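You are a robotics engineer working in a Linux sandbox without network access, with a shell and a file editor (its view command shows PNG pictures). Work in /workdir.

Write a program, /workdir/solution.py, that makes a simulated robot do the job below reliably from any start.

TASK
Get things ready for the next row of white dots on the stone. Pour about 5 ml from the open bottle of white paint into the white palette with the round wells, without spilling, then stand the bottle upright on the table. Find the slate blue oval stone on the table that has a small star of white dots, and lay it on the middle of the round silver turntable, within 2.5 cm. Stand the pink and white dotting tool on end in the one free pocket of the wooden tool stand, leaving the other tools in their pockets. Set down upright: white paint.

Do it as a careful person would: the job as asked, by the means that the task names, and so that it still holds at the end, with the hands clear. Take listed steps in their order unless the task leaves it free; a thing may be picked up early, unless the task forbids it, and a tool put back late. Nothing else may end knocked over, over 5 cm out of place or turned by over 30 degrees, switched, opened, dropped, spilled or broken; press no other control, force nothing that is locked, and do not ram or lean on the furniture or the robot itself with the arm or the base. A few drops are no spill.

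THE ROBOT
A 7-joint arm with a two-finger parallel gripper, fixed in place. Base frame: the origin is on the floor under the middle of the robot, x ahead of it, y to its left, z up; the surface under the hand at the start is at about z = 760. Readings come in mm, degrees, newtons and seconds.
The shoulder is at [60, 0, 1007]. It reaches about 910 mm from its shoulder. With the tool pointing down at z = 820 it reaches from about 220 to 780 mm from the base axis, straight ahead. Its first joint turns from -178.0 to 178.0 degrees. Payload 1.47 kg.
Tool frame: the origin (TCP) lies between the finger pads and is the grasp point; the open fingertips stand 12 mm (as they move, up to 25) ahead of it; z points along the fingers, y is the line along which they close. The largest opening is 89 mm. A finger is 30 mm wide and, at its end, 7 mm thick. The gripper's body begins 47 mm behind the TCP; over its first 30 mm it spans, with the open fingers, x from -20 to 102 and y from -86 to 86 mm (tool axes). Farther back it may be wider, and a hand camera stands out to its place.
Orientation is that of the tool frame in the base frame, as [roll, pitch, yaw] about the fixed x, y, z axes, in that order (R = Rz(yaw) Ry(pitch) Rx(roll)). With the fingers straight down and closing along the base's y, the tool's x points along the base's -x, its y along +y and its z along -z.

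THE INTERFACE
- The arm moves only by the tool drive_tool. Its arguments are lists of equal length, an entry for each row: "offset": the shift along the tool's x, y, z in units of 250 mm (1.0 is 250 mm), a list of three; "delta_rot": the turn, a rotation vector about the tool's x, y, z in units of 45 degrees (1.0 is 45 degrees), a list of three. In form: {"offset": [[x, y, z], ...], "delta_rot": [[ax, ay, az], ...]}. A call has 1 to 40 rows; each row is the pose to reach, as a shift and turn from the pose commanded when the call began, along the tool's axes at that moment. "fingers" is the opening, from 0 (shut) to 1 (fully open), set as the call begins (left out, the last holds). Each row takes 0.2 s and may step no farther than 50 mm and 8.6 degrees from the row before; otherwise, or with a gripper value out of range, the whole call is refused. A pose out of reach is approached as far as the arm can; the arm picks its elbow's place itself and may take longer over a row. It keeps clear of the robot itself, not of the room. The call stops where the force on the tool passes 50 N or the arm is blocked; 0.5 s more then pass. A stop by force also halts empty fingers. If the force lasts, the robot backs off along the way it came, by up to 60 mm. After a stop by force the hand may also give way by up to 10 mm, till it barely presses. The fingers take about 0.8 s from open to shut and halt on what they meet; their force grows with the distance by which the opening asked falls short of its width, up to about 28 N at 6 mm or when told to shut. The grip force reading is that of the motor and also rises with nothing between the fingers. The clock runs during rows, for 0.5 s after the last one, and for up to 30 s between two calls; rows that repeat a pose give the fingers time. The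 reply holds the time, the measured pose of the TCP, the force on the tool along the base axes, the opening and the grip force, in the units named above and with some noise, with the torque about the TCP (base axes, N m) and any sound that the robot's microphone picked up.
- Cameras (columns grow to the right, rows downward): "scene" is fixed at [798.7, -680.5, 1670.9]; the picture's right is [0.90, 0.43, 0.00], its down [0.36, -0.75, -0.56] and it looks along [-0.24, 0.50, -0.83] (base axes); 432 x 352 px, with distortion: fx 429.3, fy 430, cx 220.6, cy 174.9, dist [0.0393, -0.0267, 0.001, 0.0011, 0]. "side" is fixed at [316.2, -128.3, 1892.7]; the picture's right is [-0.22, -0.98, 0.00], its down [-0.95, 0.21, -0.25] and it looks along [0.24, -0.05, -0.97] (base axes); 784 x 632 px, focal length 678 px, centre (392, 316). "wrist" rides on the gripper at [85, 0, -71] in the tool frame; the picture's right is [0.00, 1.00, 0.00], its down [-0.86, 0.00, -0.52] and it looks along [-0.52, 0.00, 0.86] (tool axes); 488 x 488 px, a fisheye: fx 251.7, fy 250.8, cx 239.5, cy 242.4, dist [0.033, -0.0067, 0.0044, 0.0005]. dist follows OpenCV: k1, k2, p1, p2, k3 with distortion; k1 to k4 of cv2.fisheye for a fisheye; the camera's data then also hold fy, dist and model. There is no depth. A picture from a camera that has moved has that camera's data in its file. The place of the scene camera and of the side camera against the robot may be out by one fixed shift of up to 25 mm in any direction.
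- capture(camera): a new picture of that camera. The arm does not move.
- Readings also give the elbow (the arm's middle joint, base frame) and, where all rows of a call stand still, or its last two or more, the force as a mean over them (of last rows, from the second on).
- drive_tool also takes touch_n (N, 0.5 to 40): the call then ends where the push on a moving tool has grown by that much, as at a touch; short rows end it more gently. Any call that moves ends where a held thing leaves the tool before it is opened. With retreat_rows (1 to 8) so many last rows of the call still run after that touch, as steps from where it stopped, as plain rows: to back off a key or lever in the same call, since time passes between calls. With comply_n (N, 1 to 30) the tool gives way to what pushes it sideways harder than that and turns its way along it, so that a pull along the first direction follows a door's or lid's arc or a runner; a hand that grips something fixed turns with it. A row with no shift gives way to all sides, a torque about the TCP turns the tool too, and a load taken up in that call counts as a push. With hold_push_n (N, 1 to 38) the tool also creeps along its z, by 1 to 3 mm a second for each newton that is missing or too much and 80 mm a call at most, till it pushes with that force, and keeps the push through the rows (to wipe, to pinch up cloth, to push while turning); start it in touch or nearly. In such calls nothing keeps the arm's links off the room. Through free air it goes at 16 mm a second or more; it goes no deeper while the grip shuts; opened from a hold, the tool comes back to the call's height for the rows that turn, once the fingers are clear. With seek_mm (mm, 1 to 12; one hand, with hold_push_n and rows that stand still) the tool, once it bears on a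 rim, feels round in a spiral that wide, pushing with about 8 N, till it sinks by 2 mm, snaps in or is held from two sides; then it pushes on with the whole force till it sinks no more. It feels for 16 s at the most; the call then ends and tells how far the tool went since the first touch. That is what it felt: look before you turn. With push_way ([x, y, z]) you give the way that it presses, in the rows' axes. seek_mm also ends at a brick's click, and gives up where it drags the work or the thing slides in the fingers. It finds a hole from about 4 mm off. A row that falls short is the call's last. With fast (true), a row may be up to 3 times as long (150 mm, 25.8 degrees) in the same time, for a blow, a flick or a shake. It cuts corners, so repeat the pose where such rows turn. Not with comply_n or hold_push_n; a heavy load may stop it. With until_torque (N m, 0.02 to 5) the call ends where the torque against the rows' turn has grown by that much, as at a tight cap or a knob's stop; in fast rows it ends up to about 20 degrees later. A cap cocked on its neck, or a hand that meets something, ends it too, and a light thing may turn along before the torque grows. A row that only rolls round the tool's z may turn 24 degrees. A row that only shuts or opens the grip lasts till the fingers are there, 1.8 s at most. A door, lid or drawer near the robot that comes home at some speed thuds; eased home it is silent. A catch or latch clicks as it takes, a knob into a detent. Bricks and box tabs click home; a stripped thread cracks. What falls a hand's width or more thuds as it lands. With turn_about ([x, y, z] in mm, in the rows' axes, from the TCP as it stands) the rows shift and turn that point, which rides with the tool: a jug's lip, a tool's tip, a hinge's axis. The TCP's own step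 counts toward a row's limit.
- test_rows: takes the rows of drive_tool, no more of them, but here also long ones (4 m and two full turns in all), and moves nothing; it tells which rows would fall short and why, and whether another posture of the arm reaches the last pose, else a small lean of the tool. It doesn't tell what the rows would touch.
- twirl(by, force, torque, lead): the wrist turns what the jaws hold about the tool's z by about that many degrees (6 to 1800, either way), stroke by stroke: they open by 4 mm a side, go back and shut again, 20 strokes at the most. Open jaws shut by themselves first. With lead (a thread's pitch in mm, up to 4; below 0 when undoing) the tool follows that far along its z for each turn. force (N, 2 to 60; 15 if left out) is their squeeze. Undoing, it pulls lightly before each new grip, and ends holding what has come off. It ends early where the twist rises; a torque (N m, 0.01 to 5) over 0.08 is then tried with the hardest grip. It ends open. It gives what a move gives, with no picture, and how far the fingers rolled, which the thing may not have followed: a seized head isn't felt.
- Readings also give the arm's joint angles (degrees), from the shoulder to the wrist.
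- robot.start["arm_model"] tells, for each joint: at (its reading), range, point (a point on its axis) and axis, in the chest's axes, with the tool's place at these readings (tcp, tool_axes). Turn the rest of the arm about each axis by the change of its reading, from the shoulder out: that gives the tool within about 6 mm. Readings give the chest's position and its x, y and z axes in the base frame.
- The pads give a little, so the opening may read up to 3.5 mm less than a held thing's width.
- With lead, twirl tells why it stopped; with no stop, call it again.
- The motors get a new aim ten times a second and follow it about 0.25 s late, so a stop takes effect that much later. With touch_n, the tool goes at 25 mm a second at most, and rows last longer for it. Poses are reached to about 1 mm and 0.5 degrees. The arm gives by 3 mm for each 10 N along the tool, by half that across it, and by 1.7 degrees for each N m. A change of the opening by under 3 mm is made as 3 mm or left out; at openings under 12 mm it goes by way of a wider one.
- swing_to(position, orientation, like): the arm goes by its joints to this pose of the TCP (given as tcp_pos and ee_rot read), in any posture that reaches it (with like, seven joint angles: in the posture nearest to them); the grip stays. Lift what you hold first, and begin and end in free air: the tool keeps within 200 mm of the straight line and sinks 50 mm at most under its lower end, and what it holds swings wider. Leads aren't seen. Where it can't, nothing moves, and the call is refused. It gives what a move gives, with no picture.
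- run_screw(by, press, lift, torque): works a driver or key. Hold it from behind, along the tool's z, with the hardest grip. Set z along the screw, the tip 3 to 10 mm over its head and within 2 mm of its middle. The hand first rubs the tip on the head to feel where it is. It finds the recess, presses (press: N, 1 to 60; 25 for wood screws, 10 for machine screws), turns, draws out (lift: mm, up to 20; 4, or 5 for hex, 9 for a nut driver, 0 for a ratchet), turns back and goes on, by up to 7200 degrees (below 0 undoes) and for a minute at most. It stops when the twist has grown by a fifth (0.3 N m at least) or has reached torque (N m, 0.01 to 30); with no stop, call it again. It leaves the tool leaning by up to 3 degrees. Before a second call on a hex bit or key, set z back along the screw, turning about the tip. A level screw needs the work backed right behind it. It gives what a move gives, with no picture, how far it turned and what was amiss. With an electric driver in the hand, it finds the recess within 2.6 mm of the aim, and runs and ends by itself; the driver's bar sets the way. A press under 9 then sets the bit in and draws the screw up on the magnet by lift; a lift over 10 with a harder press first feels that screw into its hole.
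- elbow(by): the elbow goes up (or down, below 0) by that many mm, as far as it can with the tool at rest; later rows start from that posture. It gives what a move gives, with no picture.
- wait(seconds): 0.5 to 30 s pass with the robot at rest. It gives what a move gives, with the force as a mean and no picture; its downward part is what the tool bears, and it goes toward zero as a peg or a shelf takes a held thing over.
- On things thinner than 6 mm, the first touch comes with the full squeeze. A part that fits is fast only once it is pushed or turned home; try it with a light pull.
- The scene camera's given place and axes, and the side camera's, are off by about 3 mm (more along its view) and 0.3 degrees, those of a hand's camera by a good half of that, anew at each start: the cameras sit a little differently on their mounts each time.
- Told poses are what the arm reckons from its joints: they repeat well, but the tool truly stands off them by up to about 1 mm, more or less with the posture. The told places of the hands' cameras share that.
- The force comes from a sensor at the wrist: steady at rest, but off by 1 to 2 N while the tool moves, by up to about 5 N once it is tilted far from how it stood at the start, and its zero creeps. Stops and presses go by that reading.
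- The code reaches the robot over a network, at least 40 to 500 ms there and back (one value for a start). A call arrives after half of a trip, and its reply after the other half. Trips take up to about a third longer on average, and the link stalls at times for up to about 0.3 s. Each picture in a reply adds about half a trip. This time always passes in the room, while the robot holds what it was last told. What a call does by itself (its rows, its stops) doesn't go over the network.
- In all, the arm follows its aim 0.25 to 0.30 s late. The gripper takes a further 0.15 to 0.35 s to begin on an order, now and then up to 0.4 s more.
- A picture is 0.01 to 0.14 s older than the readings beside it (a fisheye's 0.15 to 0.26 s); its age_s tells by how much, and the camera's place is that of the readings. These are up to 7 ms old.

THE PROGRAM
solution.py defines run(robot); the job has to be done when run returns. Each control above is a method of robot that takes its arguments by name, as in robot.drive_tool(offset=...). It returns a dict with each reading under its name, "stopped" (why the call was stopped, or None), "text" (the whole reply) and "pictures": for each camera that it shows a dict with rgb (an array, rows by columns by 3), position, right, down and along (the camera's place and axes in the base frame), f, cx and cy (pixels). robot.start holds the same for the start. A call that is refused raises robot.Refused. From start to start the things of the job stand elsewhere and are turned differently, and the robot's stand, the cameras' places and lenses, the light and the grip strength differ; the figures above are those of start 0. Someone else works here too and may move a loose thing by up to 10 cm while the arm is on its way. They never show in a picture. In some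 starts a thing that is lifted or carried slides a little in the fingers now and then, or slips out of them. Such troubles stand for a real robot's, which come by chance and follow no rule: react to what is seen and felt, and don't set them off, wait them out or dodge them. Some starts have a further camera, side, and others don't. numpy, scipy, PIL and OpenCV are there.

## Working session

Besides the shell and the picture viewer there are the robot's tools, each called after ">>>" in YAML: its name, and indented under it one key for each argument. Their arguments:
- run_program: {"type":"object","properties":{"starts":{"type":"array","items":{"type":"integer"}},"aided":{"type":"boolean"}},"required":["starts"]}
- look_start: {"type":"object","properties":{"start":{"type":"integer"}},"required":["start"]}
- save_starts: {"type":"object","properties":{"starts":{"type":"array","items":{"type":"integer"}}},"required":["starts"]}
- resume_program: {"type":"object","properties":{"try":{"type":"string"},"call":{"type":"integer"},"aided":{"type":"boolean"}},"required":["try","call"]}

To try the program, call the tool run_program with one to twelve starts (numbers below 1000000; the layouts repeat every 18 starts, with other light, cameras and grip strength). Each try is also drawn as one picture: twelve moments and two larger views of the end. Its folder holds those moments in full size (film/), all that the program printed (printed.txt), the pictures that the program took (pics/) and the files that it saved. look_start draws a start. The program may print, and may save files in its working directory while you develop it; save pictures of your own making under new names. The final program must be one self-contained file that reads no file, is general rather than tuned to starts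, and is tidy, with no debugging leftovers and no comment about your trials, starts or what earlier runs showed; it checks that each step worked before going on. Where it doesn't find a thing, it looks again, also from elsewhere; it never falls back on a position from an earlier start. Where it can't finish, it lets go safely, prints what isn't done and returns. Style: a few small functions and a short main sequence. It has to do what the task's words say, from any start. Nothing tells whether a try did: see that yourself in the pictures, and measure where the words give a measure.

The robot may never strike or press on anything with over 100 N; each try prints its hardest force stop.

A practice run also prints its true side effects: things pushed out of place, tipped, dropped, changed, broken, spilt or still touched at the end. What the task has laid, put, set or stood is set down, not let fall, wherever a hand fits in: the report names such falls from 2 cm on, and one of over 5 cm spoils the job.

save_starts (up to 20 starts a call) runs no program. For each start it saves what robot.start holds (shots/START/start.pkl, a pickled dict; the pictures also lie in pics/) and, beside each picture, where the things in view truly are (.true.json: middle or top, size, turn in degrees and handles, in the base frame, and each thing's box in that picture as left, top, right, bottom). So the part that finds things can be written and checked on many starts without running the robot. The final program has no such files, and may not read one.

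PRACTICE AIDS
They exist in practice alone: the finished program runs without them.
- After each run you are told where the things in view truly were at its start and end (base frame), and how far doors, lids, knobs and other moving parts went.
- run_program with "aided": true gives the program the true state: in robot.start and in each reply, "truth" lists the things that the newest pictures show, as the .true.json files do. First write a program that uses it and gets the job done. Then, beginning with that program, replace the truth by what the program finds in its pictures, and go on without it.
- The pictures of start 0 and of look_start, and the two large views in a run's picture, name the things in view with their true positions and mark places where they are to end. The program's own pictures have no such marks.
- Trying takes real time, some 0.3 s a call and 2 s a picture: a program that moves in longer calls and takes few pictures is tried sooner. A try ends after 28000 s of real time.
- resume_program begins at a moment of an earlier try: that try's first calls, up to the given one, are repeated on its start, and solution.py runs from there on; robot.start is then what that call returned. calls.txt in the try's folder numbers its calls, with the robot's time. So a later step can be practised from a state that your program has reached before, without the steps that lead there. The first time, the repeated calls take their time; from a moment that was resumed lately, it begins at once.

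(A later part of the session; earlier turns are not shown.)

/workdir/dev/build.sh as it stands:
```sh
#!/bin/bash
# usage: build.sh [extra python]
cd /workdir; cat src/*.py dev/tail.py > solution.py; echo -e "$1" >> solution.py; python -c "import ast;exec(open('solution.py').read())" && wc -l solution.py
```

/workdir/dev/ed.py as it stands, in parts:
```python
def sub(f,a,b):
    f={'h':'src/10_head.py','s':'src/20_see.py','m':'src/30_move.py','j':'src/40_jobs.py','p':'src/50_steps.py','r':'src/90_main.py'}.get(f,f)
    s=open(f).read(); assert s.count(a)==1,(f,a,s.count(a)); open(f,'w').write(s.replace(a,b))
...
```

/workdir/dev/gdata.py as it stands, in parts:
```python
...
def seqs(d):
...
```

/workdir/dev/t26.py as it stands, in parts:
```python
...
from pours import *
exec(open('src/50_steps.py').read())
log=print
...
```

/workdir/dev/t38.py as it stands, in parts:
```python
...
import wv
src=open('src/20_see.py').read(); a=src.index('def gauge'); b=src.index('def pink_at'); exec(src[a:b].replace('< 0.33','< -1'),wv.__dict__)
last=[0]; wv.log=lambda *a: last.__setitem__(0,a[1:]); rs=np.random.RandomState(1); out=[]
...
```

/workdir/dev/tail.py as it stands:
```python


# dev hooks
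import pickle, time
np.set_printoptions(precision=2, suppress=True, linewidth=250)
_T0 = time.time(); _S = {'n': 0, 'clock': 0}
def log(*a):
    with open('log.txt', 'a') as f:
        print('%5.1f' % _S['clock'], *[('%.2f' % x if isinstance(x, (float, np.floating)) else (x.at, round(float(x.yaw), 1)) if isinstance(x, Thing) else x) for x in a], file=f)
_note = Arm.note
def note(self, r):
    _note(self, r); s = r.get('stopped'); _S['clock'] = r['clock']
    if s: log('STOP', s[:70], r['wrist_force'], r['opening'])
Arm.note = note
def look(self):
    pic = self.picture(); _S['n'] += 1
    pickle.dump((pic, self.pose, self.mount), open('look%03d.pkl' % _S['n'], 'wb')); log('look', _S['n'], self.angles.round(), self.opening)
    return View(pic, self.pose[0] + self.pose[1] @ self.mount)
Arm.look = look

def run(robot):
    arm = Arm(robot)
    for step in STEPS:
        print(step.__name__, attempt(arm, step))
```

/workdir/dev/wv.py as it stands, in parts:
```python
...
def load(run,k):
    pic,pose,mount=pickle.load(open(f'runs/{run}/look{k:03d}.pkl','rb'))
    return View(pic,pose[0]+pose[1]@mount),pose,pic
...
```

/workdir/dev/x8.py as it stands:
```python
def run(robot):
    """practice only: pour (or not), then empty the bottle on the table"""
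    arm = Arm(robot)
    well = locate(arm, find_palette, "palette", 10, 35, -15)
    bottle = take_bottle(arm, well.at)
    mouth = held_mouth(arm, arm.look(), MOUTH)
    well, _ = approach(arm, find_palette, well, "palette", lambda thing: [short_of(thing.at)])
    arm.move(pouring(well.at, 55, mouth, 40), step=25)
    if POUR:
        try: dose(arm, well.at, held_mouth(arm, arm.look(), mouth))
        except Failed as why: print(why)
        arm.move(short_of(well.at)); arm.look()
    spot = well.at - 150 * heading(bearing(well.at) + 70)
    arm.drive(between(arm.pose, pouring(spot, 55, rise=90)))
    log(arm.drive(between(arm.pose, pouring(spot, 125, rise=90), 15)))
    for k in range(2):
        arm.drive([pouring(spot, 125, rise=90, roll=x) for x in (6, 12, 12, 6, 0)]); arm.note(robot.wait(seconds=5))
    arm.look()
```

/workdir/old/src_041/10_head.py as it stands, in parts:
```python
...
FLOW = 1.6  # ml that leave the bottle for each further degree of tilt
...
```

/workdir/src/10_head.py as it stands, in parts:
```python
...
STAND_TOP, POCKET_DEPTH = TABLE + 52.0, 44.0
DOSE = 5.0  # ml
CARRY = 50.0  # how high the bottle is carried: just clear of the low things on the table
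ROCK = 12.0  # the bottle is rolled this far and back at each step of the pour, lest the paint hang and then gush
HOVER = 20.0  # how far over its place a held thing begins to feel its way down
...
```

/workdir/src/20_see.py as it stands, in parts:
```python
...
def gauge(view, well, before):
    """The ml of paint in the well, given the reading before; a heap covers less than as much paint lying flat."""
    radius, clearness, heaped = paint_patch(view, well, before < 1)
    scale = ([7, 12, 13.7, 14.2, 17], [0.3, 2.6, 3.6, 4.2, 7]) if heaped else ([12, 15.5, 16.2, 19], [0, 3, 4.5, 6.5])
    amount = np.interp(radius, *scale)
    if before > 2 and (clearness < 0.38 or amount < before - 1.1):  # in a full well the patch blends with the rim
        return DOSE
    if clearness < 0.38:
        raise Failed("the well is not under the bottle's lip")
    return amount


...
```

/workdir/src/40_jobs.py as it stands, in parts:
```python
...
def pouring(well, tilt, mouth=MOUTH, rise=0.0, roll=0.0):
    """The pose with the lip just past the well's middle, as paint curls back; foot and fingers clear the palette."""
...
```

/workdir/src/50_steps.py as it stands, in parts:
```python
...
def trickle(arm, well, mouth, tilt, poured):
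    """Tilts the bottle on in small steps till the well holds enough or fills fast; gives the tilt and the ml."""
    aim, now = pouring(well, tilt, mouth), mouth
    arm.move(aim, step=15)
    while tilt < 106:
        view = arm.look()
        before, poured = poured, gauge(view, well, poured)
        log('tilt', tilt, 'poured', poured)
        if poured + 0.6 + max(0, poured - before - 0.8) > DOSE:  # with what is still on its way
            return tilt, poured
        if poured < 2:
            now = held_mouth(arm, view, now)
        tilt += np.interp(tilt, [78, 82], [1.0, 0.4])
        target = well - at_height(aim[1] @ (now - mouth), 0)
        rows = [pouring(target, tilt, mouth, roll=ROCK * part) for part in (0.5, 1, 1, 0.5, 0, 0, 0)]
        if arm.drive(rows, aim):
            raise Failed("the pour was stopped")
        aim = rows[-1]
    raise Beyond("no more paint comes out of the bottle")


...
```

```bash
cat /tmp/bash_jobs.1000/09381ec56406/stdout /tmp/bash_jobs.1000/09381ec56406/stderr
```

```text
044_1008_0 25 9.8p7 9.5p7 10.0p7 8.8H9 9.0H9 11.0H9 12.0H9 12.5H9 14.0H9 14.5H9 15.0H9
044_1012_0 25 10.2p6 10.8p6 10.8p6 8.2H9 8.5H9 10.2H9 11.5H9 11.8H9 13.2H9 14.0H9 14.2H9
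044_1013_0 28 11.5p5 8.8p4 12.2p5 12.8p8 9.8H8 11.8H9 13.5H8 13.8H8 14.5H8 14.8H8 15.8H9
044_1023_0 33 7.0H9 7.8H8 8.0H8 10.8H8 10.8H9 11.0H8 13.0H9 13.2H9 16.5p4 10.2p5 16.5p3
044_1025_0 19 11.2p6 11.2p6 11.2p6 11.0p6 10.2p6 11.0p6 10.8p6 9.8H9 12.0H9 14.5H9 14.8H9
045_1039_0 23 11.0p6 10.2p6 11.0p6 7.8H9 8.5H9 10.0H9 11.0H9 12.0H9 13.2H9 14.0H9 14.2H9
045_1040_0 42 12.0p5 7.2H9 7.5H9 8.5H8 10.2H9 11.5H9 12.2H9 13.2H9 14.2H9 17.2p6 17.0p7
045_1041_0 24 9.2p6 7.2H8 9.8H8 10.2H9 10.8H9 11.0H8 12.5H9 13.2H9 13.5H8 14.5H9 14.8H9
045_1042_0 36 8.0H9 8.2H9 9.2H9 11.2H9 11.8H9 12.0H9 13.2H9 13.8H9 14.5H8 16.0H8 16.8p6
045_1043_0 22 10.8p6 8.0H9 8.5H9 10.5H9 11.5H9 11.8H9 15.5p8 14.0H9 14.2H9 14.8H9 15.0H9
045_1044_0 25 9.0p7 9.5p7 8.0H9 8.5H8 10.2H9 11.5H9 11.5H9 13.0H9 14.0H9 14.0H8 14.5H9
045_1044_1 8 13.2p0 6.0p0 6.0p0 6.0p0 6.0p0 6.0p0 6.0p0 6.0p0
045_1045_0 33 10.5p6 10.5p6 7.2H9 8.2H9 9.2H9 11.2H9 11.5H9 12.8H9 13.8H9 14.2H9 16.0p6
045_1046_0 30 11.0p6 11.8p6 8.0H9 9.8H9 11.0H9 11.8H9 13.0H9 13.5H9 14.0H9 14.8H9 15.0H9
045_1047_0 28 11.2p6 11.5p8 9.2H9 10.5H9 11.2H9 11.5H9 13.2H9 13.8H9 14.0H9 14.8H9 15.2H9
045_1048_0 26 11.2p7 11.8p7 12.5p7 10.2H9 11.2H9 11.5H9 12.8H9 14.0H9 14.0H9 14.5H9 15.2H9
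045_1049_0 23 11.2p5 11.0p5 11.2p5 12.0p5 8.8H8 10.2H8 11.5H9 12.8H9 13.5H9 14.8H9 15.0H9
045_1050_0 23 9.2p6 10.0p6 9.0p6 7.5H9 7.8H8 8.8H9 10.0H9 11.2H9 12.5H9 15.5p8 15.8p8
046_1051_0 21 10.5p5 11.0p6 7.5H9 8.0H9 9.0H9 10.8H9 11.5H9 13.0H9 13.8H9 14.0H9 16.5p7
046_1052_0 29 11.0p6 8.0H9 8.8H9 9.5H9 11.2H9 11.8H9 13.0H9 14.0H9 15.5p4 18.0p9 17.0p9
046_1053_0 23 10.8p5 7.0H9 8.0H8 9.0H8 10.5H9 11.8H9 12.0H9 13.5H9 14.2H9 14.5H9 15.0H9
046_1054_0 34 7.5H9 9.0H9 9.8H9 10.8H9 11.2H9 12.0H8 13.0H9 13.8H9 13.5H8 15.0H8 17.2p5
046_1055_0 27 12.5p5 7.2H8 8.0H9 8.8H8 10.2H9 11.5H9 12.2H9 13.2H9 14.2H9 14.5H9 14.8H9
046_1056_0 20 10.8p6 7.5H9 8.8H9 9.5H9 11.0H9 11.8H9 12.8H9 13.2H9 14.0H9 15.2H9 16.5p8
046_1057_0 20 11.2p6 11.5p6 11.8p7 9.2H9 10.8H9 11.5H9 12.8H9 13.5H9 14.0H9 15.0H9 15.2H9
046_1058_0 27 12.8p5 12.8p6 12.8p5 11.2p5 8.2H9 9.0H9 10.2H9 11.5H9 15.2p8 16.5p7 16.8p8
046_1059_0 35 6.8H9 7.5H8 11.5p9 10.2H9 11.5H9 11.5H9 13.0H9 13.8H9 13.8H8 17.8p8 16.5H8
046_1060_0 34 10.8p6 8.0H9 8.8H9 10.0H9 11.2H9 11.5H9 12.8H9 13.0H9 13.2H9 14.5H9 16.5p7
046_1061_0 27 11.0p6 7.5H9 8.2H9 9.0H9 10.2H9 11.2H9 12.5H9 13.8H9 14.0H9 15.0H8 15.5p9
046_1062_0 40 10.0p7 9.8p7 9.8p7 7.5H8 9.0p8 9.0H9 11.5H9 12.0H9 13.5H9 14.2H9 14.5H9
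049_1063_0 31 10.2p6 10.2p6 10.5p7 8.5H9 10.0H9 10.5H9 11.2H9 13.2H9 13.2H9 16.0p4 15.0p7
049_1064_0 42 11.0p5 11.2p5 10.8p5 11.2p5 12.0p6 9.0H9 11.0H9 11.8H9 13.8H9 16.0H7 17.0p8
049_1065_0 25 11.8p6 8.5H9 9.2H9 10.8H9 11.5H9 12.0H9 12.5H9 13.5H9 15.0H9 17.8p4 17.8H8
049_1066_0 42 10.2p5 11.0p5 9.2p5 10.5p5 9.8p5 9.2p5 10.5p5 10.5p5 9.2p5 9.8p5 7.5H8
049_1066_1 36 6.2H9 7.8H9 8.5H9 10.2H9 11.5H9 11.8H9 12.5H9 13.5H9 14.5H9 17.2H9 17.0p7
049_1067_0 31 9.2p5 7.2H8 8.0H9 12.5p8 11.0H9 13.2H8 13.0H8 14.5H9 14.5H8 15.5H9 16.8H8
049_1068_0 20 11.0p6 11.2p6 8.2H9 9.0H8 11.0H9 11.5H9 12.8H9 14.0H9 14.5H9 14.8H9 16.8p7
049_1069_0 19 10.0p6 9.8p6 10.0p6 8.0H9 8.8H8 10.5H9 11.8H9 12.5H9 13.5H9 14.5H9 14.5H9
049_1070_0 33 7.2H9 8.0H9 9.0H9 10.5H9 11.2H9 12.5H9 13.2H9 13.8H9 14.0H9 15.0H9 16.5p7
049_1071_0 32 11.5p5 7.5H8 8.0H7 9.8H9 11.2H9 11.5H9 12.8H9 13.8H9 13.8H9 14.5H9 16.2p6
049_1072_0 16 11.0p5 11.0p5 11.0p5 10.8p5 10.8p5 11.0p5 10.8p5 10.8p5 10.8p5 11.8p5 11.8p6
049_1073_0 27 10.5p5 11.5p5 8.0H9 8.8H8 10.2H9 11.2H9 11.8H9 13.2H9 14.2H9 14.5H9 15.0H9
049_1074_0 25 7.2H9 7.8H9 9.0H9 10.2H9 11.5H9 11.8H9 12.5H9 14.0H9 14.0H9 15.5H9 16.5p7
051_1008_0 26 10.0p7 7.2H9 9.0H9 9.2H9 11.0H9 12.0H9 12.0H9 13.8H9 14.5H9 14.8H9 14.8H9
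051_1012_0 26 10.5p6 11.0p6 7.2H9 8.0H9 9.5H9 11.2H9 11.5H9 12.8H9 13.2H9 14.0H9 13.5p7
051_1013_0 29 11.5p5 9.0p5 9.0p5 10.2p5 10.8H8 11.2H9 12.0H9 12.5H7 14.0H9 15.0H9 15.5H9
051_1023_0 37 7.5p5 6.8p5 8.8p5 6.5p5 8.2p5 6.0p5 11.5H9 13.0H9 13.2H8 15.0H9 15.0H8
051_1025_0 23 11.0p6 11.2p6 11.2p6 12.8p6 9.0H8 11.0H9 11.8H9 12.2H9 13.8H9 17.0H8 14.8H9
052_1075_0 33 10.5p6 10.2p6 10.8p6 10.2p6 10.2p6 10.8p6 8.2H9 10.5H9 11.8H9 13.8H9 14.5H9
052_1076_0 29 12.5p5 12.8p5 7.0H9 8.0H9 8.5H8 10.2H9 11.8H9 12.0H9 13.5H9 14.2H9 14.2H9
052_1077_0 20 9.5p6 10.5p6 9.8p6 9.8p6 10.5p6 10.8p7 12.2p8 11.2H8 11.2H9 13.2p6 14.0p8
052_1078_0 39 6.5H8 7.2H9 7.5p8 9.5H9 10.8H9 11.5H9 12.2H9 13.0H9 13.8H9 15.2H9 16.2p6
052_1079_0 22 10.2p6 10.5p6 7.5H9 8.0H9 9.5H9 11.0H9 11.0H9 11.8H9 15.2p8 12.2p4 15.2p7
052_1080_0 23 9.8p7 10.0p7 11.2p7 12.0p7 11.8H9 12.0H9 13.0H9 14.0H9 14.2H9 15.8H9 15.5H9
052_1081_0 31 10.8p6 10.8p6 11.0p7 8.2H9 9.0H9 10.2H9 13.2p6 12.5H9 13.8H9 17.0p9 14.5H9
052_1082_0 26 10.8p6 10.8p6 11.5p7 8.2H9 9.5H9 10.8H9 11.5H9 12.8H9 13.0H9 14.0H9 14.5H9
052_1083_0 39 7.0H9 7.2p8 11.5p8 10.0H9 10.8H9 11.5H9 13.2H9 13.5H8 13.5H9 14.5H8 17.5p7
052_1084_0 23 10.8p6 10.8p6 10.5p6 7.2H9 8.0H9 8.8H9 9.8H9 13.0p6 11.8H9 16.0p7 16.2p9
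052_1085_0 28 9.5p4 11.5p5 8.0H9 10.8H7 10.5H9 11.5H9 12.2H8 13.0H9 14.0H9 14.5H8 15.0H9
052_1090_0 24 7.2H9 8.0H9 8.8H8 10.0H9 11.2H9 11.8H9 12.8H9 13.8H9 14.0H9 14.5H9 15.0H9

real	1m15.890s
user	0m51.173s
sys	0m7.918s

real	9m8.309s
user	14m44.639s
sys	1m38.853s
```

```bash
cd /workdir; cat > dev/rule.py <<'E'
import pickle,numpy as np
D=pickle.load(open('/tmp/seqs.pkl','rb'))
def amount(x,new):
    sc=([7,12,13.7,14.2,17],[0.3,2.6,3.6,4.2,7]) if x['h'] else (([12,15.5,17,19],[0,3.1,4.8,6.5]) if new else ([12,15.5,16.2,19],[0,3,4.5,6.5]))
    return np.interp(x['r'],*sc)
def sim(R,new):
    p=0;out=[]
    for k,x in enumerate(R):
        b=p;a=amount(x,new)
        if b>2 and (x['c']<0.38 or a<b-1.1): p=b+0.8 if new else 5
        else: p=max(a,b+0.35) if new and b>2 else a
        out.append(p)
        if p+0.6+max(0,p-b-0.8)>5: return k-(len(R)-2),out
    return None,out
for n,R in D.items():
    if len(R)<12: continue
    a,b=sim(R,0),sim(R,1)
    if a[0]!=b[0] or n[:3]<'044': print(n,a[0],b[0],' '.join(f"{x['r']:.1f}{'H' if x['h'] else 'p'}{int(x['c']*10)}" for x in R[-9:]),'|',np.round(b[1][-4:],1))
E
python dev/rule.py
```

```text
035_1010_0 0 0 11.2p6 11.2p6 11.2p6 11.2p6 11.0p6 11.0p6 10.0H9 14.5H9 16.0H9 | [0.  0.  1.7 4.5]
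035_1012_0 None 1 12.0p7 12.2p7 9.8H9 11.2H9 11.8H9 13.0H9 14.0H9 14.2H9 14.2H9 | [3.2 4.  4.3 4.7]
035_1013_0 0 -11 15.8p7 15.5p7 15.8p7 15.5p6 15.0p6 15.0p7 15.5p6 15.0H9 19.2H6 | [3.4 3.8 4.2 4.5]
035_1014_0 1 0 11.0p6 11.5p7 10.5H9 11.2H9 13.2H9 13.8H9 14.2H9 14.2H9 15.0H9 | [3.3 3.7 4.3 4.6]
035_1015_0 -1 -1 10.0p7 8.2H9 9.0H9 10.5H9 11.8H9 12.8H9 14.2H9 14.2H9 14.8H9 | [1.9 2.5 3.  4.3]
035_1017_0 1 0 8.2H8 9.8H9 10.8H9 11.8H9 12.8H9 14.0H9 14.2H9 14.2H9 15.5H9 | [3.  4.  4.3 4.7]
035_1021_0 1 1 9.0H9 10.5H9 11.2H9 12.2H9 13.2H9 13.5H9 13.8H9 14.0H9 15.0H9 | [3.7 4.  4.4 5. ]
035_1022_0 1 0 10.0H9 11.0H9 11.2H9 11.8H9 13.0H9 14.0H9 14.0H9 14.0H9 15.0H9 | [3.2 4.  4.3 4.7]
035_1023_0 -4 -4 9.8p5 9.2p5 9.0H9 13.5H9 15.2H9 15.8H7 17.5H6 18.0H6 19.2H9 | [0.  0.  1.2 3.5]
035_1024_0 -1 -1 10.0H9 11.0H9 12.0H9 12.5H9 14.0H9 14.2H9 14.5H9 14.8H9 15.5H9 | [3.  4.  4.3 4.7]
035_1025_0 -3 -2 14.2p7 15.0p7 15.5p7 15.8p7 16.5p7 16.8p7 17.0p6 17.2p5 17.2p8 | [3.1 3.4 4.2 4.6]
035_1026_0 1 1 8.8H9 9.8H9 11.5H9 11.8H9 12.8H9 13.8H9 13.8H9 14.2H9 15.0H9 | [3.7 4.  4.4 5. ]
041_1027_0 None None 10.8p6 8.2H9 8.5H9 9.8H9 11.0H9 11.5H9 12.8H9 13.5H9 14.0H9 | [2.5 3.  3.5 4. ]
041_1028_0 1 1 9.0p7 9.0H8 10.2H9 11.2H9 11.5H9 13.0H9 13.8H9 14.0H9 15.0H9 | [3.2 3.7 4.  5. ]
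041_1029_0 1 1 8.0H9 9.2H9 10.8H9 11.0H9 11.8H9 12.5H9 13.0H9 14.0H9 17.0H9 | [3.1 3.4 4.  7. ]
041_1030_0 1 1 7.2H9 8.8H9 9.5H9 10.8H9 11.5H9 12.0H9 13.5H9 14.0H9 17.2H9 | [2.7 3.5 4.  7. ]
041_1031_0 None None 11.0p6 11.2p6 11.0p5 11.0p5 11.2p5 11.0p5 11.0p5 11.0p4 8.0p8 | [0. 0. 0. 0.]
041_1031_1 -4 -4 6.8H9 7.0H9 11.0H9 14.5H9 20.0p5 19.8p6 19.5p6 20.0p5 19.5H6 | [0.3 0.3 2.1 4.5]
041_1032_0 1 1 7.8H9 9.0H9 10.5H9 11.0H9 11.5H9 12.8H9 13.5H9 14.0H8 15.0H9 | [3.  3.5 4.  5. ]
041_1033_0 -1 -1 12.0p6 12.0p6 8.8H8 11.0H9 11.8H9 13.2H8 14.5H8 16.5H6 19.8H9 | [2.1 2.5 3.3 4.5]
041_1034_0 None None 7.2H9 8.0H9 9.2H9 10.5H9 11.2H9 11.5H9 12.8H9 13.2H9 13.5H9 | [2.6 3.  3.4 3.7]
041_1035_0 -1 -1 13.0p6 10.5H9 11.5H9 12.0H9 12.5H9 14.0H9 14.5H9 15.0H9 16.0H9 | [2.7 3.1 4.  4.5]
041_1036_0 None None 10.8p6 11.0p6 10.8p5 10.5p6 10.8p5 11.8p5 10.5p5 10.5p6 10.2p5 | [0. 0. 0. 0.]
041_1037_0 -1 -1 8.5H9 9.8H9 11.0H9 11.8H9 12.2H9 13.5H9 14.5H9 14.8H9 15.2H9 | [2.5 2.8 3.5 4.5]
041_1038_0 None None 11.2p6 11.5p7 9.8H9 10.5H9 11.5H9 11.5H9 13.2H9 14.0H9 14.0H9 | [2.7 3.3 4.  4.3]
042_1030_0 -1 0 11.2p8 11.2p7 7.8H9 8.8H9 14.2p8 12.0H9 16.0p8 17.2H9 19.0H7 | [2.  2.6 3.7 7. ]
042_1031_0 -4 -6 9.8p9 15.0p8 15.8p8 17.0p7 17.0p7 16.8p7 16.8p7 16.8p7 18.8p6 | [0.8 1.1 0.  2.7]
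042_1033_0 -1 -1 11.8p7 12.0p7 8.5H9 10.2H9 15.2p8 12.8H9 17.0p8 17.2p8 16.5H9 | [1.8 2.9 3.2 4.8]
043_1008_0 0 0 9.5H9 9.8H9 9.8H9 11.8H9 11.8H9 11.8H9 13.5H9 15.5H7 15.8H7 | [2.8 3.2 3.5 5.5]
043_1031_0 -31 -31 16.8p6 16.8p7 16.8p7 16.8p6 16.8p7 16.8p6 16.8p7 16.8p6 19.8p6 | [1.7 1.8 0.  2.9]
043_1036_0 None None 8.2H9 8.2p9 8.2H9 9.5H9 9.5H8 9.5H9 15.5p9 15.2p9 15.2p9 | [1.5 3.1 3.4 3.8]
044_1023_0 -1 0 8.0H8 10.8H8 10.8H9 11.0H8 13.0H9 13.2H9 16.5p4 10.2p5 16.5p3 | [3.2 3.5 4.2 5. ]
045_1045_0 None 1 7.2H9 8.2H9 9.2H9 11.2H9 11.5H9 12.8H9 13.8H9 14.2H9 16.0p6 | [3.  3.7 4.3 4.6]
046_1051_0 1 None 7.5H9 8.0H9 9.0H9 10.8H9 11.5H9 13.0H9 13.8H9 14.0H9 16.5p7 | [3.2 3.7 4.  4.4]
052_1076_0 None 1 7.0H9 8.0H9 8.5H8 10.2H9 11.8H9 12.0H9 13.5H9 14.2H9 14.2H9 | [2.8 3.5 4.3 4.6]
052_1077_0 0 None 9.8p6 9.8p6 10.5p6 10.8p7 12.2p8 11.2H8 11.2H9 13.2p6 14.0p8 | [2.3 2.6 3.4 4.2]
052_1079_0 0 1 7.5H9 8.0H9 9.5H9 11.0H9 11.0H9 11.8H9 15.2p8 12.2p4 15.2p7 | [2.8 3.2 4.  4.8]
052_1084_0 0 None 10.5p6 7.2H9 8.0H9 8.8H9 9.8H9 13.0p6 11.8H9 16.0p7 16.2p9 | [0.9 2.5 3.7 4. ]
```

```bash
cd /workdir; python - <<'E'
def sub(p,a,b):
    s=open(p).read(); assert s.count(a)==1,(p,a); open(p,'w').write(s.replace(a,b))
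sub('src/10_head.py',"DOSE = 5.0  # ml\n","DOSE = 5.0  # ml\nFLOW = 0.35  # the least ml that a step of the pour adds once the paint runs\n")
sub('src/20_see.py',"([12, 15.5, 16.2, 19], [0, 3, 4.5, 6.5])","([12, 15.5, 17, 19], [0, 3.1, 4.8, 6.5])")
sub('src/20_see.py',"""  # in a full well the patch blends with the rim
        return DOSE
""","""  # the patch is lost in glare: assume a brisk flow
        return before + 2 * FLOW
""")
sub('src/50_steps.py',"""    aim, now = pouring(well, tilt, mouth), mouth
""","""    aim, now, running = pouring(well, tilt, mouth), mouth, max(2, poured + 0.8)
""")
sub('src/50_steps.py',"""        before, poured = poured, gauge(view, well, poured)
""","""        before, poured = poured, max(gauge(view, well, poured), poured + FLOW if poured > running else 0)
""")
E
awk 'length>120{print FILENAME": "FNR": "length}' src/*.py; dev/build.sh "$(cat dev/x8.py)\nPOUR=True"
```

```text
960 solution.py
```

>>> run_program:
  starts: [1077,1079,1084,1058,1063]
  aided: true

```text
start 1077: the program ran to its end; ended at 146 s after 94 calls; force stops 0; side effects: paint white tipped; spilled 28 ml or g; paint white is still touched; something was spilt; picture: runs/054_start1077/film.png
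truly, at the start (base frame, mm): white paint bottle middle [432.0, 476.0, 810.0], turned -111.0 degrees; paint palette middle [777.0, 274.0, 767.0], turned -97.0 degrees; craft table top [620.0, 150.0, 760.0], turned -90.0 degrees; slate blue oval stone middle [571.0, 194.0, 770.0], turned -87.0 degrees; turntable top top [580.0, -120.0, 793.0], turned -90.0 degrees; pink and white dotting tool middle [703.0, 94.0, 766.0], turned 4.0 degrees; free tool stand pocket top [862.0, 42.0, 768.0], turned -90.0 degrees; paper towel middle [638.0, 162.0, 760.0], its own corners [[507.0, 310.0, 760.0], [489.0, 31.0, 760.0], [769.0, 13.0, 760.0], [787.0, 293.0, 760.0]], 100% lying open; paint bottle cap middle [410.0, 400.0, 767.0], turned -90.0 degrees; turntable plate middle [580.0, -120.0, 788.0], turned to -0.0 degrees (shut 0.0, open 360.0); cotton swab middle [641.0, -35.0, 762.0], turned -100.0 degrees; painting turntable middle [580.0, -120.0, 770.0], turned -90.0 degrees; cotton swab middle [663.0, -35.0, 762.0], turned -93.0 degrees; cotton swab middle [685.0, -35.0, 762.0], turned -86.0 degrees; blue paint pot middle [610.0, 400.0, 774.0], turned -90.0 degrees
truly, at the end (base frame, mm): white paint bottle middle [772.0, 71.0, 901.0], turned 159.0 degrees; paint palette middle [777.0, 274.0, 767.0], turned -97.0 degrees; craft table top [620.0, 150.0, 760.0], turned -90.0 degrees; slate blue oval stone middle [571.0, 194.0, 770.0], turned -87.0 degrees; turntable top top [580.0, -120.0, 793.0], turned -90.0 degrees; pink and white dotting tool middle [703.0, 96.0, 766.0], turned 4.0 degrees; free tool stand pocket top [862.0, 42.0, 768.0], turned -90.0 degrees; green and white dotting tool middle [864.0, 74.0, 836.0], turned -43.0 degrees; purple and white dotting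 tool middle [864.0, 108.0, 836.0], turned -43.0 degrees; yellow and white dotting tool middle [864.0, 142.0, 836.0], turned -43.0 degrees; green dotting rod middle [898.0, 76.0, 828.0], turned -90.0 degrees; teal and white dotting tool middle [864.0, 176.0, 836.0], turned -47.0 degrees; yellow dotting rod middle [898.0, 110.0, 828.0], turned -90.0 degrees; blue dotting rod middle [898.0, 42.0, 828.0], turned -90.0 degrees; orange dotting rod middle [898.0, 144.0, 828.0], turned -90.0 degrees; wooden tool stand middle [880.0, 110.0, 786.0], turned -90.0 degrees
truly, parts that move: turntable plate turns from 0 (shut) to 360 (open) degrees: -0 at the start, -0 to -0 on the way, -0 at the end; work lamp head turns from -40 (shut) to 40 (open) degrees: -0 at the start, -0 to -0 on the way, -0 at the end; dial turns from 0 (shut) to 355 (open) degrees: 0 at the start, 0 to 0 on the way, 0 at the end

start 1079: the program ran to its end; ended at 143 s after 90 calls; force stops 0; side effects: paint white tipped; spilled 27 ml or g; paint white is still touched; something was spilt; picture: runs/054_start1079/film.png
truly, at the start (base frame, mm): white paint bottle middle [279.0, 410.0, 810.0], turned -54.0 degrees; paint palette middle [760.0, 172.0, 767.0], turned 161.0 degrees; craft table top [620.0, 100.0, 760.0], turned -90.0 degrees; slate blue oval stone middle [742.0, -11.0, 770.0], turned -87.0 degrees; turntable top top [580.0, -170.0, 793.0], turned -90.0 degrees; pink and white dotting tool middle [703.0, 44.0, 766.0], turned 4.0 degrees; free tool stand pocket top [862.0, -8.0, 768.0], turned -90.0 degrees; turntable plate middle [580.0, -170.0, 788.0], turned to -0.0 degrees (shut 0.0, open 360.0); black round stone middle [550.0, -330.0, 770.0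], turned -82.0 degrees; painting turntable middle [580.0, -170.0, 770.0], turned -90.0 degrees; teal oval stone middle [545.0, -430.0, 769.0], turned -10.0 degrees; varnish brush middle [625.0, -400.0, 765.0], turned 91.0 degrees; cotton swab middle [641.0, -85.0, 762.0], turned -100.0 degrees; cotton swab middle [663.0, -85.0, 762.0], turned -93.0 degrees; cotton swab middle [685.0, -85.0, 762.0], turned -86.0 degrees; rinsing water cup middle [750.0, -135.0, 798.0], turned -90.0 degrees
truly, at the end (base frame, mm): white paint bottle middle [724.0, -3.0, 897.0], turned 110.0 degrees; paint palette middle [760.0, 172.0, 767.0], turned 162.0 degrees; craft table top [620.0, 100.0, 760.0], turned -90.0 degrees; slate blue oval stone middle [742.0, -11.0, 770.0], turned -87.0 degrees; turntable top top [580.0, -170.0, 793.0], turned -90.0 degrees; pink and white dotting tool middle [703.0, 47.0, 766.0], turned 4.0 degrees; free tool stand pocket top [862.0, -8.0, 768.0], turned -90.0 degrees; green and white dotting tool middle [864.0, 24.0, 836.0], turned -43.0 degrees; purple and white dotting tool middle [864.0, 58.0, 836.0], turned -43.0 degrees; cotton swab middle [685.0, -85.0, 762.0], turned -86.0 degrees; cotton swab middle [663.0, -85.0, 762.0], turned -93.0 degrees; rinsing water cup middle [750.0, -135.0, 798.0], turned -90.0 degrees; yellow and white dotting tool middle [864.0, 92.0, 836.0], turned -43.0 degrees; cotton swab middle [641.0, -85.0, 762.0], turned -100.0 degrees; blue dotting rod middle [898.0, -8.0, 828.0], turned -90.0 degrees; green dotting rod middle [898.0, 26.0, 828.0], turned -90.0 degrees
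truly, parts that move: turntable plate turns from 0 (shut) to 360 (open) degrees: -0 at the start, -0 to -0 on the way, -0 at the end; work lamp head turns from -40 (shut) to 40 (open) degrees: -0 at the start, -0 to -0 on the way, -0 at the end; left table drawer slides from 0 (shut) to 320 (open) mm: 0 at the start, 0 to 0 on the way, 0 at the end

start 1084: the program ran to its end; ended at 144 s after 79 calls; force stops 0; side effects: paint white tipped; spilled 24 ml or g; paint white is still touched; something was spilt; picture: runs/054_start1084/film.png
truly, at the start (base frame, mm): white paint bottle middle [335.0, 228.0, 810.0], turned -78.0 degrees; paint palette middle [725.0, 61.0, 767.0], turned 84.0 degrees; craft table top [620.0, -50.0, 760.0], turned -90.0 degrees; slate blue oval stone middle [531.0, -38.0, 770.0], turned -87.0 degrees; turntable top top [580.0, -320.0, 793.0], turned -90.0 degrees; pink and white dotting tool middle [703.0, -106.0, 766.0], turned 4.0 degrees; free tool stand pocket top [862.0, -158.0, 768.0], turned -90.0 degrees
truly, at the end (base frame, mm): white paint bottle middle [684.0, -98.0, 904.0], turned 133.0 degrees; paint palette middle [725.0, 61.0, 767.0], turned 84.0 degrees; craft table top [620.0, -50.0, 760.0], turned -90.0 degrees; slate blue oval stone middle [531.0, -38.0, 770.0], turned -87.0 degrees; turntable top top [580.0, -320.0, 793.0], turned -90.0 degrees; pink and white dotting tool middle [703.0, -106.0, 766.0], turned 4.0 degrees; free tool stand pocket top [862.0, -158.0, 768.0], turned -90.0 degrees; paper towel middle [638.0, -38.0, 760.0], its own corners [[507.0, 110.0, 760.0], [489.0, -169.0, 760.0], [769.0, -187.0, 760.0], [787.0, 93.0, 760.0]], 100% lying open; purple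 and white dotting tool middle [864.0, -92.0, 836.0], turned -43.0 degrees; yellow and white dotting tool middle [864.0, -58.0, 836.0], turned -43.0 degrees; green and white dotting tool middle [864.0, -126.0, 836.0], turned -43.0 degrees; teal and white dotting tool middle [864.0, -24.0, 836.0], turned -47.0 degrees; cotton swab middle [685.0, -235.0, 762.0], turned -86.0 degrees; cotton swab middle [663.0, -235.0, 762.0], turned -93.0 degrees; cotton swab middle [641.0, -235.0, 762.0], turned -100.0 degrees; yellow dotting rod middle [898.0, -90.0, 828.0], turned -90.0 degrees
truly, parts that move: work lamp head turns from -40 (shut) to 40 (open) degrees: -0 at the start, -0 to -0 on the way, -0 at the end

start 1058: the program ran to its end; ended at 182 s after 88 calls; force stops 0; side effects: paint white tipped; spilled 24 ml or g; paint white is still touched; something was spilt; picture: runs/054_start1058/film.png
truly, at the start (base frame, mm): white paint bottle middle [360.0, 503.0, 810.0], turned -47.0 degrees; paint palette middle [579.0, 312.0, 767.0], turned -29.0 degrees; craft table top [670.0, 200.0, 760.0], turned -90.0 degrees; slate blue oval stone middle [727.0, 267.0, 770.0], turned -87.0 degrees; turntable top top [630.0, -70.0, 793.0], turned -90.0 degrees; pink and white dotting tool middle [753.0, 144.0, 766.0], turned 4.0 degrees; free tool stand pocket top [912.0, 92.0, 768.0], turned -90.0 degrees; turntable plate middle [630.0, -70.0, 788.0], turned to -0.0 degrees (shut 0.0, open 360.0); painting turntable middle [630.0, -70.0, 770.0], turned -90.0 degrees; black round stone middle [600.0, -230.0, 770.0], turned -82.0 degrees; cotton swab middle [691.0, 15.0, 762.0], turned -100.0 degrees; cotton swab middle [713.0, 15.0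, 762.0], turned -93.0 degrees; cotton swab middle [735.0, 15.0, 762.0], turned -86.0 degrees; right table drawer middle [469.0, -180.0, 659.0], slid to 0.0 (shut 0.0, open 320.0); teal oval stone middle [595.0, -330.0, 769.0], turned -10.0 degrees; rinsing water cup middle [800.0, -35.0, 798.0], turned -90.0 degrees
truly, at the end (base frame, mm): white paint bottle middle [625.0, 122.0, 901.0], turned 97.0 degrees; paint palette middle [579.0, 312.0, 767.0], turned -29.0 degrees; craft table top [670.0, 200.0, 760.0], turned -90.0 degrees; slate blue oval stone middle [727.0, 267.0, 770.0], turned -87.0 degrees; turntable top top [630.0, -70.0, 793.0], turned -90.0 degrees; pink and white dotting tool middle [753.0, 144.0, 766.0], turned 4.0 degrees; free tool stand pocket top [912.0, 92.0, 768.0], turned -90.0 degrees; paper towel middle [688.0, 212.0, 760.0], its own corners [[557.0, 360.0, 760.0], [540.0, 81.0, 760.0], [819.0, 63.0, 760.0], [837.0, 343.0, 760.0]], 100% lying open; cotton swab middle [691.0, 15.0, 762.0], turned -100.0 degrees; cotton swab middle [713.0, 15.0, 762.0], turned -93.0 degrees; cotton swab middle [735.0, 15.0, 762.0], turned -86.0 degrees; turntable plate middle [630.0, -70.0, 788.0], turned to -0.0 degrees (shut 0.0, open 360.0); painting turntable middle [630.0, -70.0, 770.0], turned -90.0 degrees; rinsing water cup middle [800.0, -35.0, 798.0], turned -90.0 degrees; green and white dotting tool middle [914.0, 124.0, 836.0], turned -43.0 degrees; purple and white dotting tool middle [914.0, 158.0, 836.0], turned -43.0 degrees
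truly, parts that move: turntable plate turns from 0 (shut) to 360 (open) degrees: -0 at the start, -0 to -0 on the way, -0 at the end; right table drawer slides from 0 (shut) to 320 (open) mm: 0 at the start, 0 to 0 on the way, 0 at the end; left table drawer slides from 0 (shut) to 320 (open) mm: 0 at the start, 0 to 0 on the way, 0 at the end

start 1063: the program ran to its end; ended at 178 s after 105 calls; force stops 0; side effects: paint white tipped; spilled 19 ml or g; paint white is still touched; something was spilt; picture: runs/054_start1063/film.png
truly, at the start (base frame, mm): white paint bottle middle [426.0, 222.0, 810.0], turned 106.0 degrees; paint palette middle [799.0, 203.0, 767.0], turned -121.0 degrees; craft table top [670.0, 100.0, 760.0], turned -90.0 degrees; slate blue oval stone middle [568.0, 198.0, 770.0], turned -87.0 degrees; turntable top top [630.0, -170.0, 793.0], turned -90.0 degrees; pink and white dotting tool middle [753.0, 44.0, 766.0], turned 4.0 degrees; free tool stand pocket top [912.0, -8.0, 768.0], turned -90.0 degrees; paint bottle cap middle [460.0, 350.0, 767.0], turned -90.0 degrees
truly, at the end (base frame, mm): white paint bottle middle [769.0, 1.0, 902.0], turned -52.0 degrees; paint palette middle [799.0, 203.0, 767.0], turned -121.0 degrees; craft table top [670.0, 100.0, 760.0], turned -90.0 degrees; slate blue oval stone middle [568.0, 198.0, 770.0], turned -87.0 degrees; turntable top top [630.0, -170.0, 793.0], turned -90.0 degrees; pink and white dotting tool middle [753.0, 46.0, 766.0], turned 4.0 degrees; free tool stand pocket top [912.0, -8.0, 768.0], turned -90.0 degrees; green and white dotting tool middle [914.0, 24.0, 836.0], turned -43.0 degrees; purple and white dotting tool middle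 [914.0, 58.0, 836.0], turned -43.0 degrees; cotton swab middle [735.0, -85.0, 762.0], turned -86.0 degrees; cotton swab middle [713.0, -85.0, 762.0], turned -93.0 degrees; yellow and white dotting tool middle [914.0, 92.0, 836.0], turned -43.0 degrees; rinsing water cup middle [800.0, -135.0, 798.0], turned -90.0 degrees; cotton swab middle [691.0, -85.0, 762.0], turned -100.0 degrees; paper towel middle [688.0, 112.0, 760.0], its own corners [[557.0, 260.0, 760.0], [539.0, -19.0, 760.0], [819.0, -37.0, 760.0], [837.0, 243.0, 760.0]], 100% lying open; green dotting rod middle [948.0, 26.0, 828.0], turned -90.0 degrees
truly, parts that move: turntable plate turns from 0 (shut) to 360 (open) degrees: -0 at the start, -0 to -0 on the way, -0 at the end
```

```bash
cd /workdir; for d in runs/054*; do echo $d; cat $d/printed.txt; grep -E "tilt|gauge" $d/log.txt | tail -22 | awk '/gauge/{g=$3" "$4} /tilt/{printf "%s:%s(%s) ",$3,$5,g}'; echo; done; dev/build.sh "$(cat dev/x8.py)\nPOUR=False"
```

```text
runs/054_start1058
84.55:0.00(10.50 0.68) 84.95:0.00(10.75 0.58) 85.35:0.65(7.75 0.98) 85.75:0.99(8.50 0.97) 86.15:1.57(9.75 0.94) 86.55:2.14(11.00 0.99) 86.95:2.66(15.00 0.74) 87.35:3.38(15.75 0.68) 87.75:3.95(16.25 0.93) 88.15:6.50(16.50 0.97) 70.00:7.20(17.00 0.81) 
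runs/054_start1063
87.35:0.00(10.75 0.70) 87.75:0.42(7.25 0.97) 88.15:0.76(8.00 0.96) 88.55:1.22(9.00 0.95) 88.95:2.03(10.75 0.98) 89.35:2.38(11.50 0.95) 89.75:2.75(12.25 0.95) 90.15:3.48(13.50 0.97) 90.55:3.96(14.00 0.94) 90.95:4.80(17.00 0.68) 70.00:4.80(16.75 0.88) 
runs/054_start1077
84.15:0.00(10.25 0.72) 84.55:1.22(9.00 0.92) 84.95:1.45(9.50 0.93) 85.35:2.14(11.00 0.96) 85.75:2.49(11.00 0.88) 86.15:3.19(13.00 0.87) 86.55:3.66(13.75 0.96) 86.95:4.01(14.00 0.90) 87.35:4.36(14.25 0.88) 87.75:5.50(15.50 0.93) 70.00:5.50(15.50 0.95) 
runs/054_start1079
85.35:0.00(11.00 0.65) 85.75:0.00(11.00 0.67) 86.15:0.00(9.50 0.67) 86.55:0.76(8.00 0.90) 86.95:1.57(9.75 0.90) 87.35:2.26(11.25 0.92) 87.75:2.61(11.75 0.88) 88.15:3.48(13.50 0.96) 88.55:4.25(14.25 0.96) 88.95:4.60(14.25 0.88) 70.00:4.75(14.75 0.96) 
runs/054_start1084
83.75:0.00(11.00 0.67) 84.15:0.00(11.25 0.72) 84.55:0.53(7.50 0.99) 84.95:1.11(8.75 0.95) 85.35:1.57(9.75 0.97) 85.75:2.26(11.25 0.99) 86.15:2.61(11.75 0.98) 86.55:3.34(13.25 0.99) 86.95:4.25(14.25 0.96) 87.35:4.60(14.25 0.96) 70.00:4.75(14.75 0.97) 
960 solution.py
```

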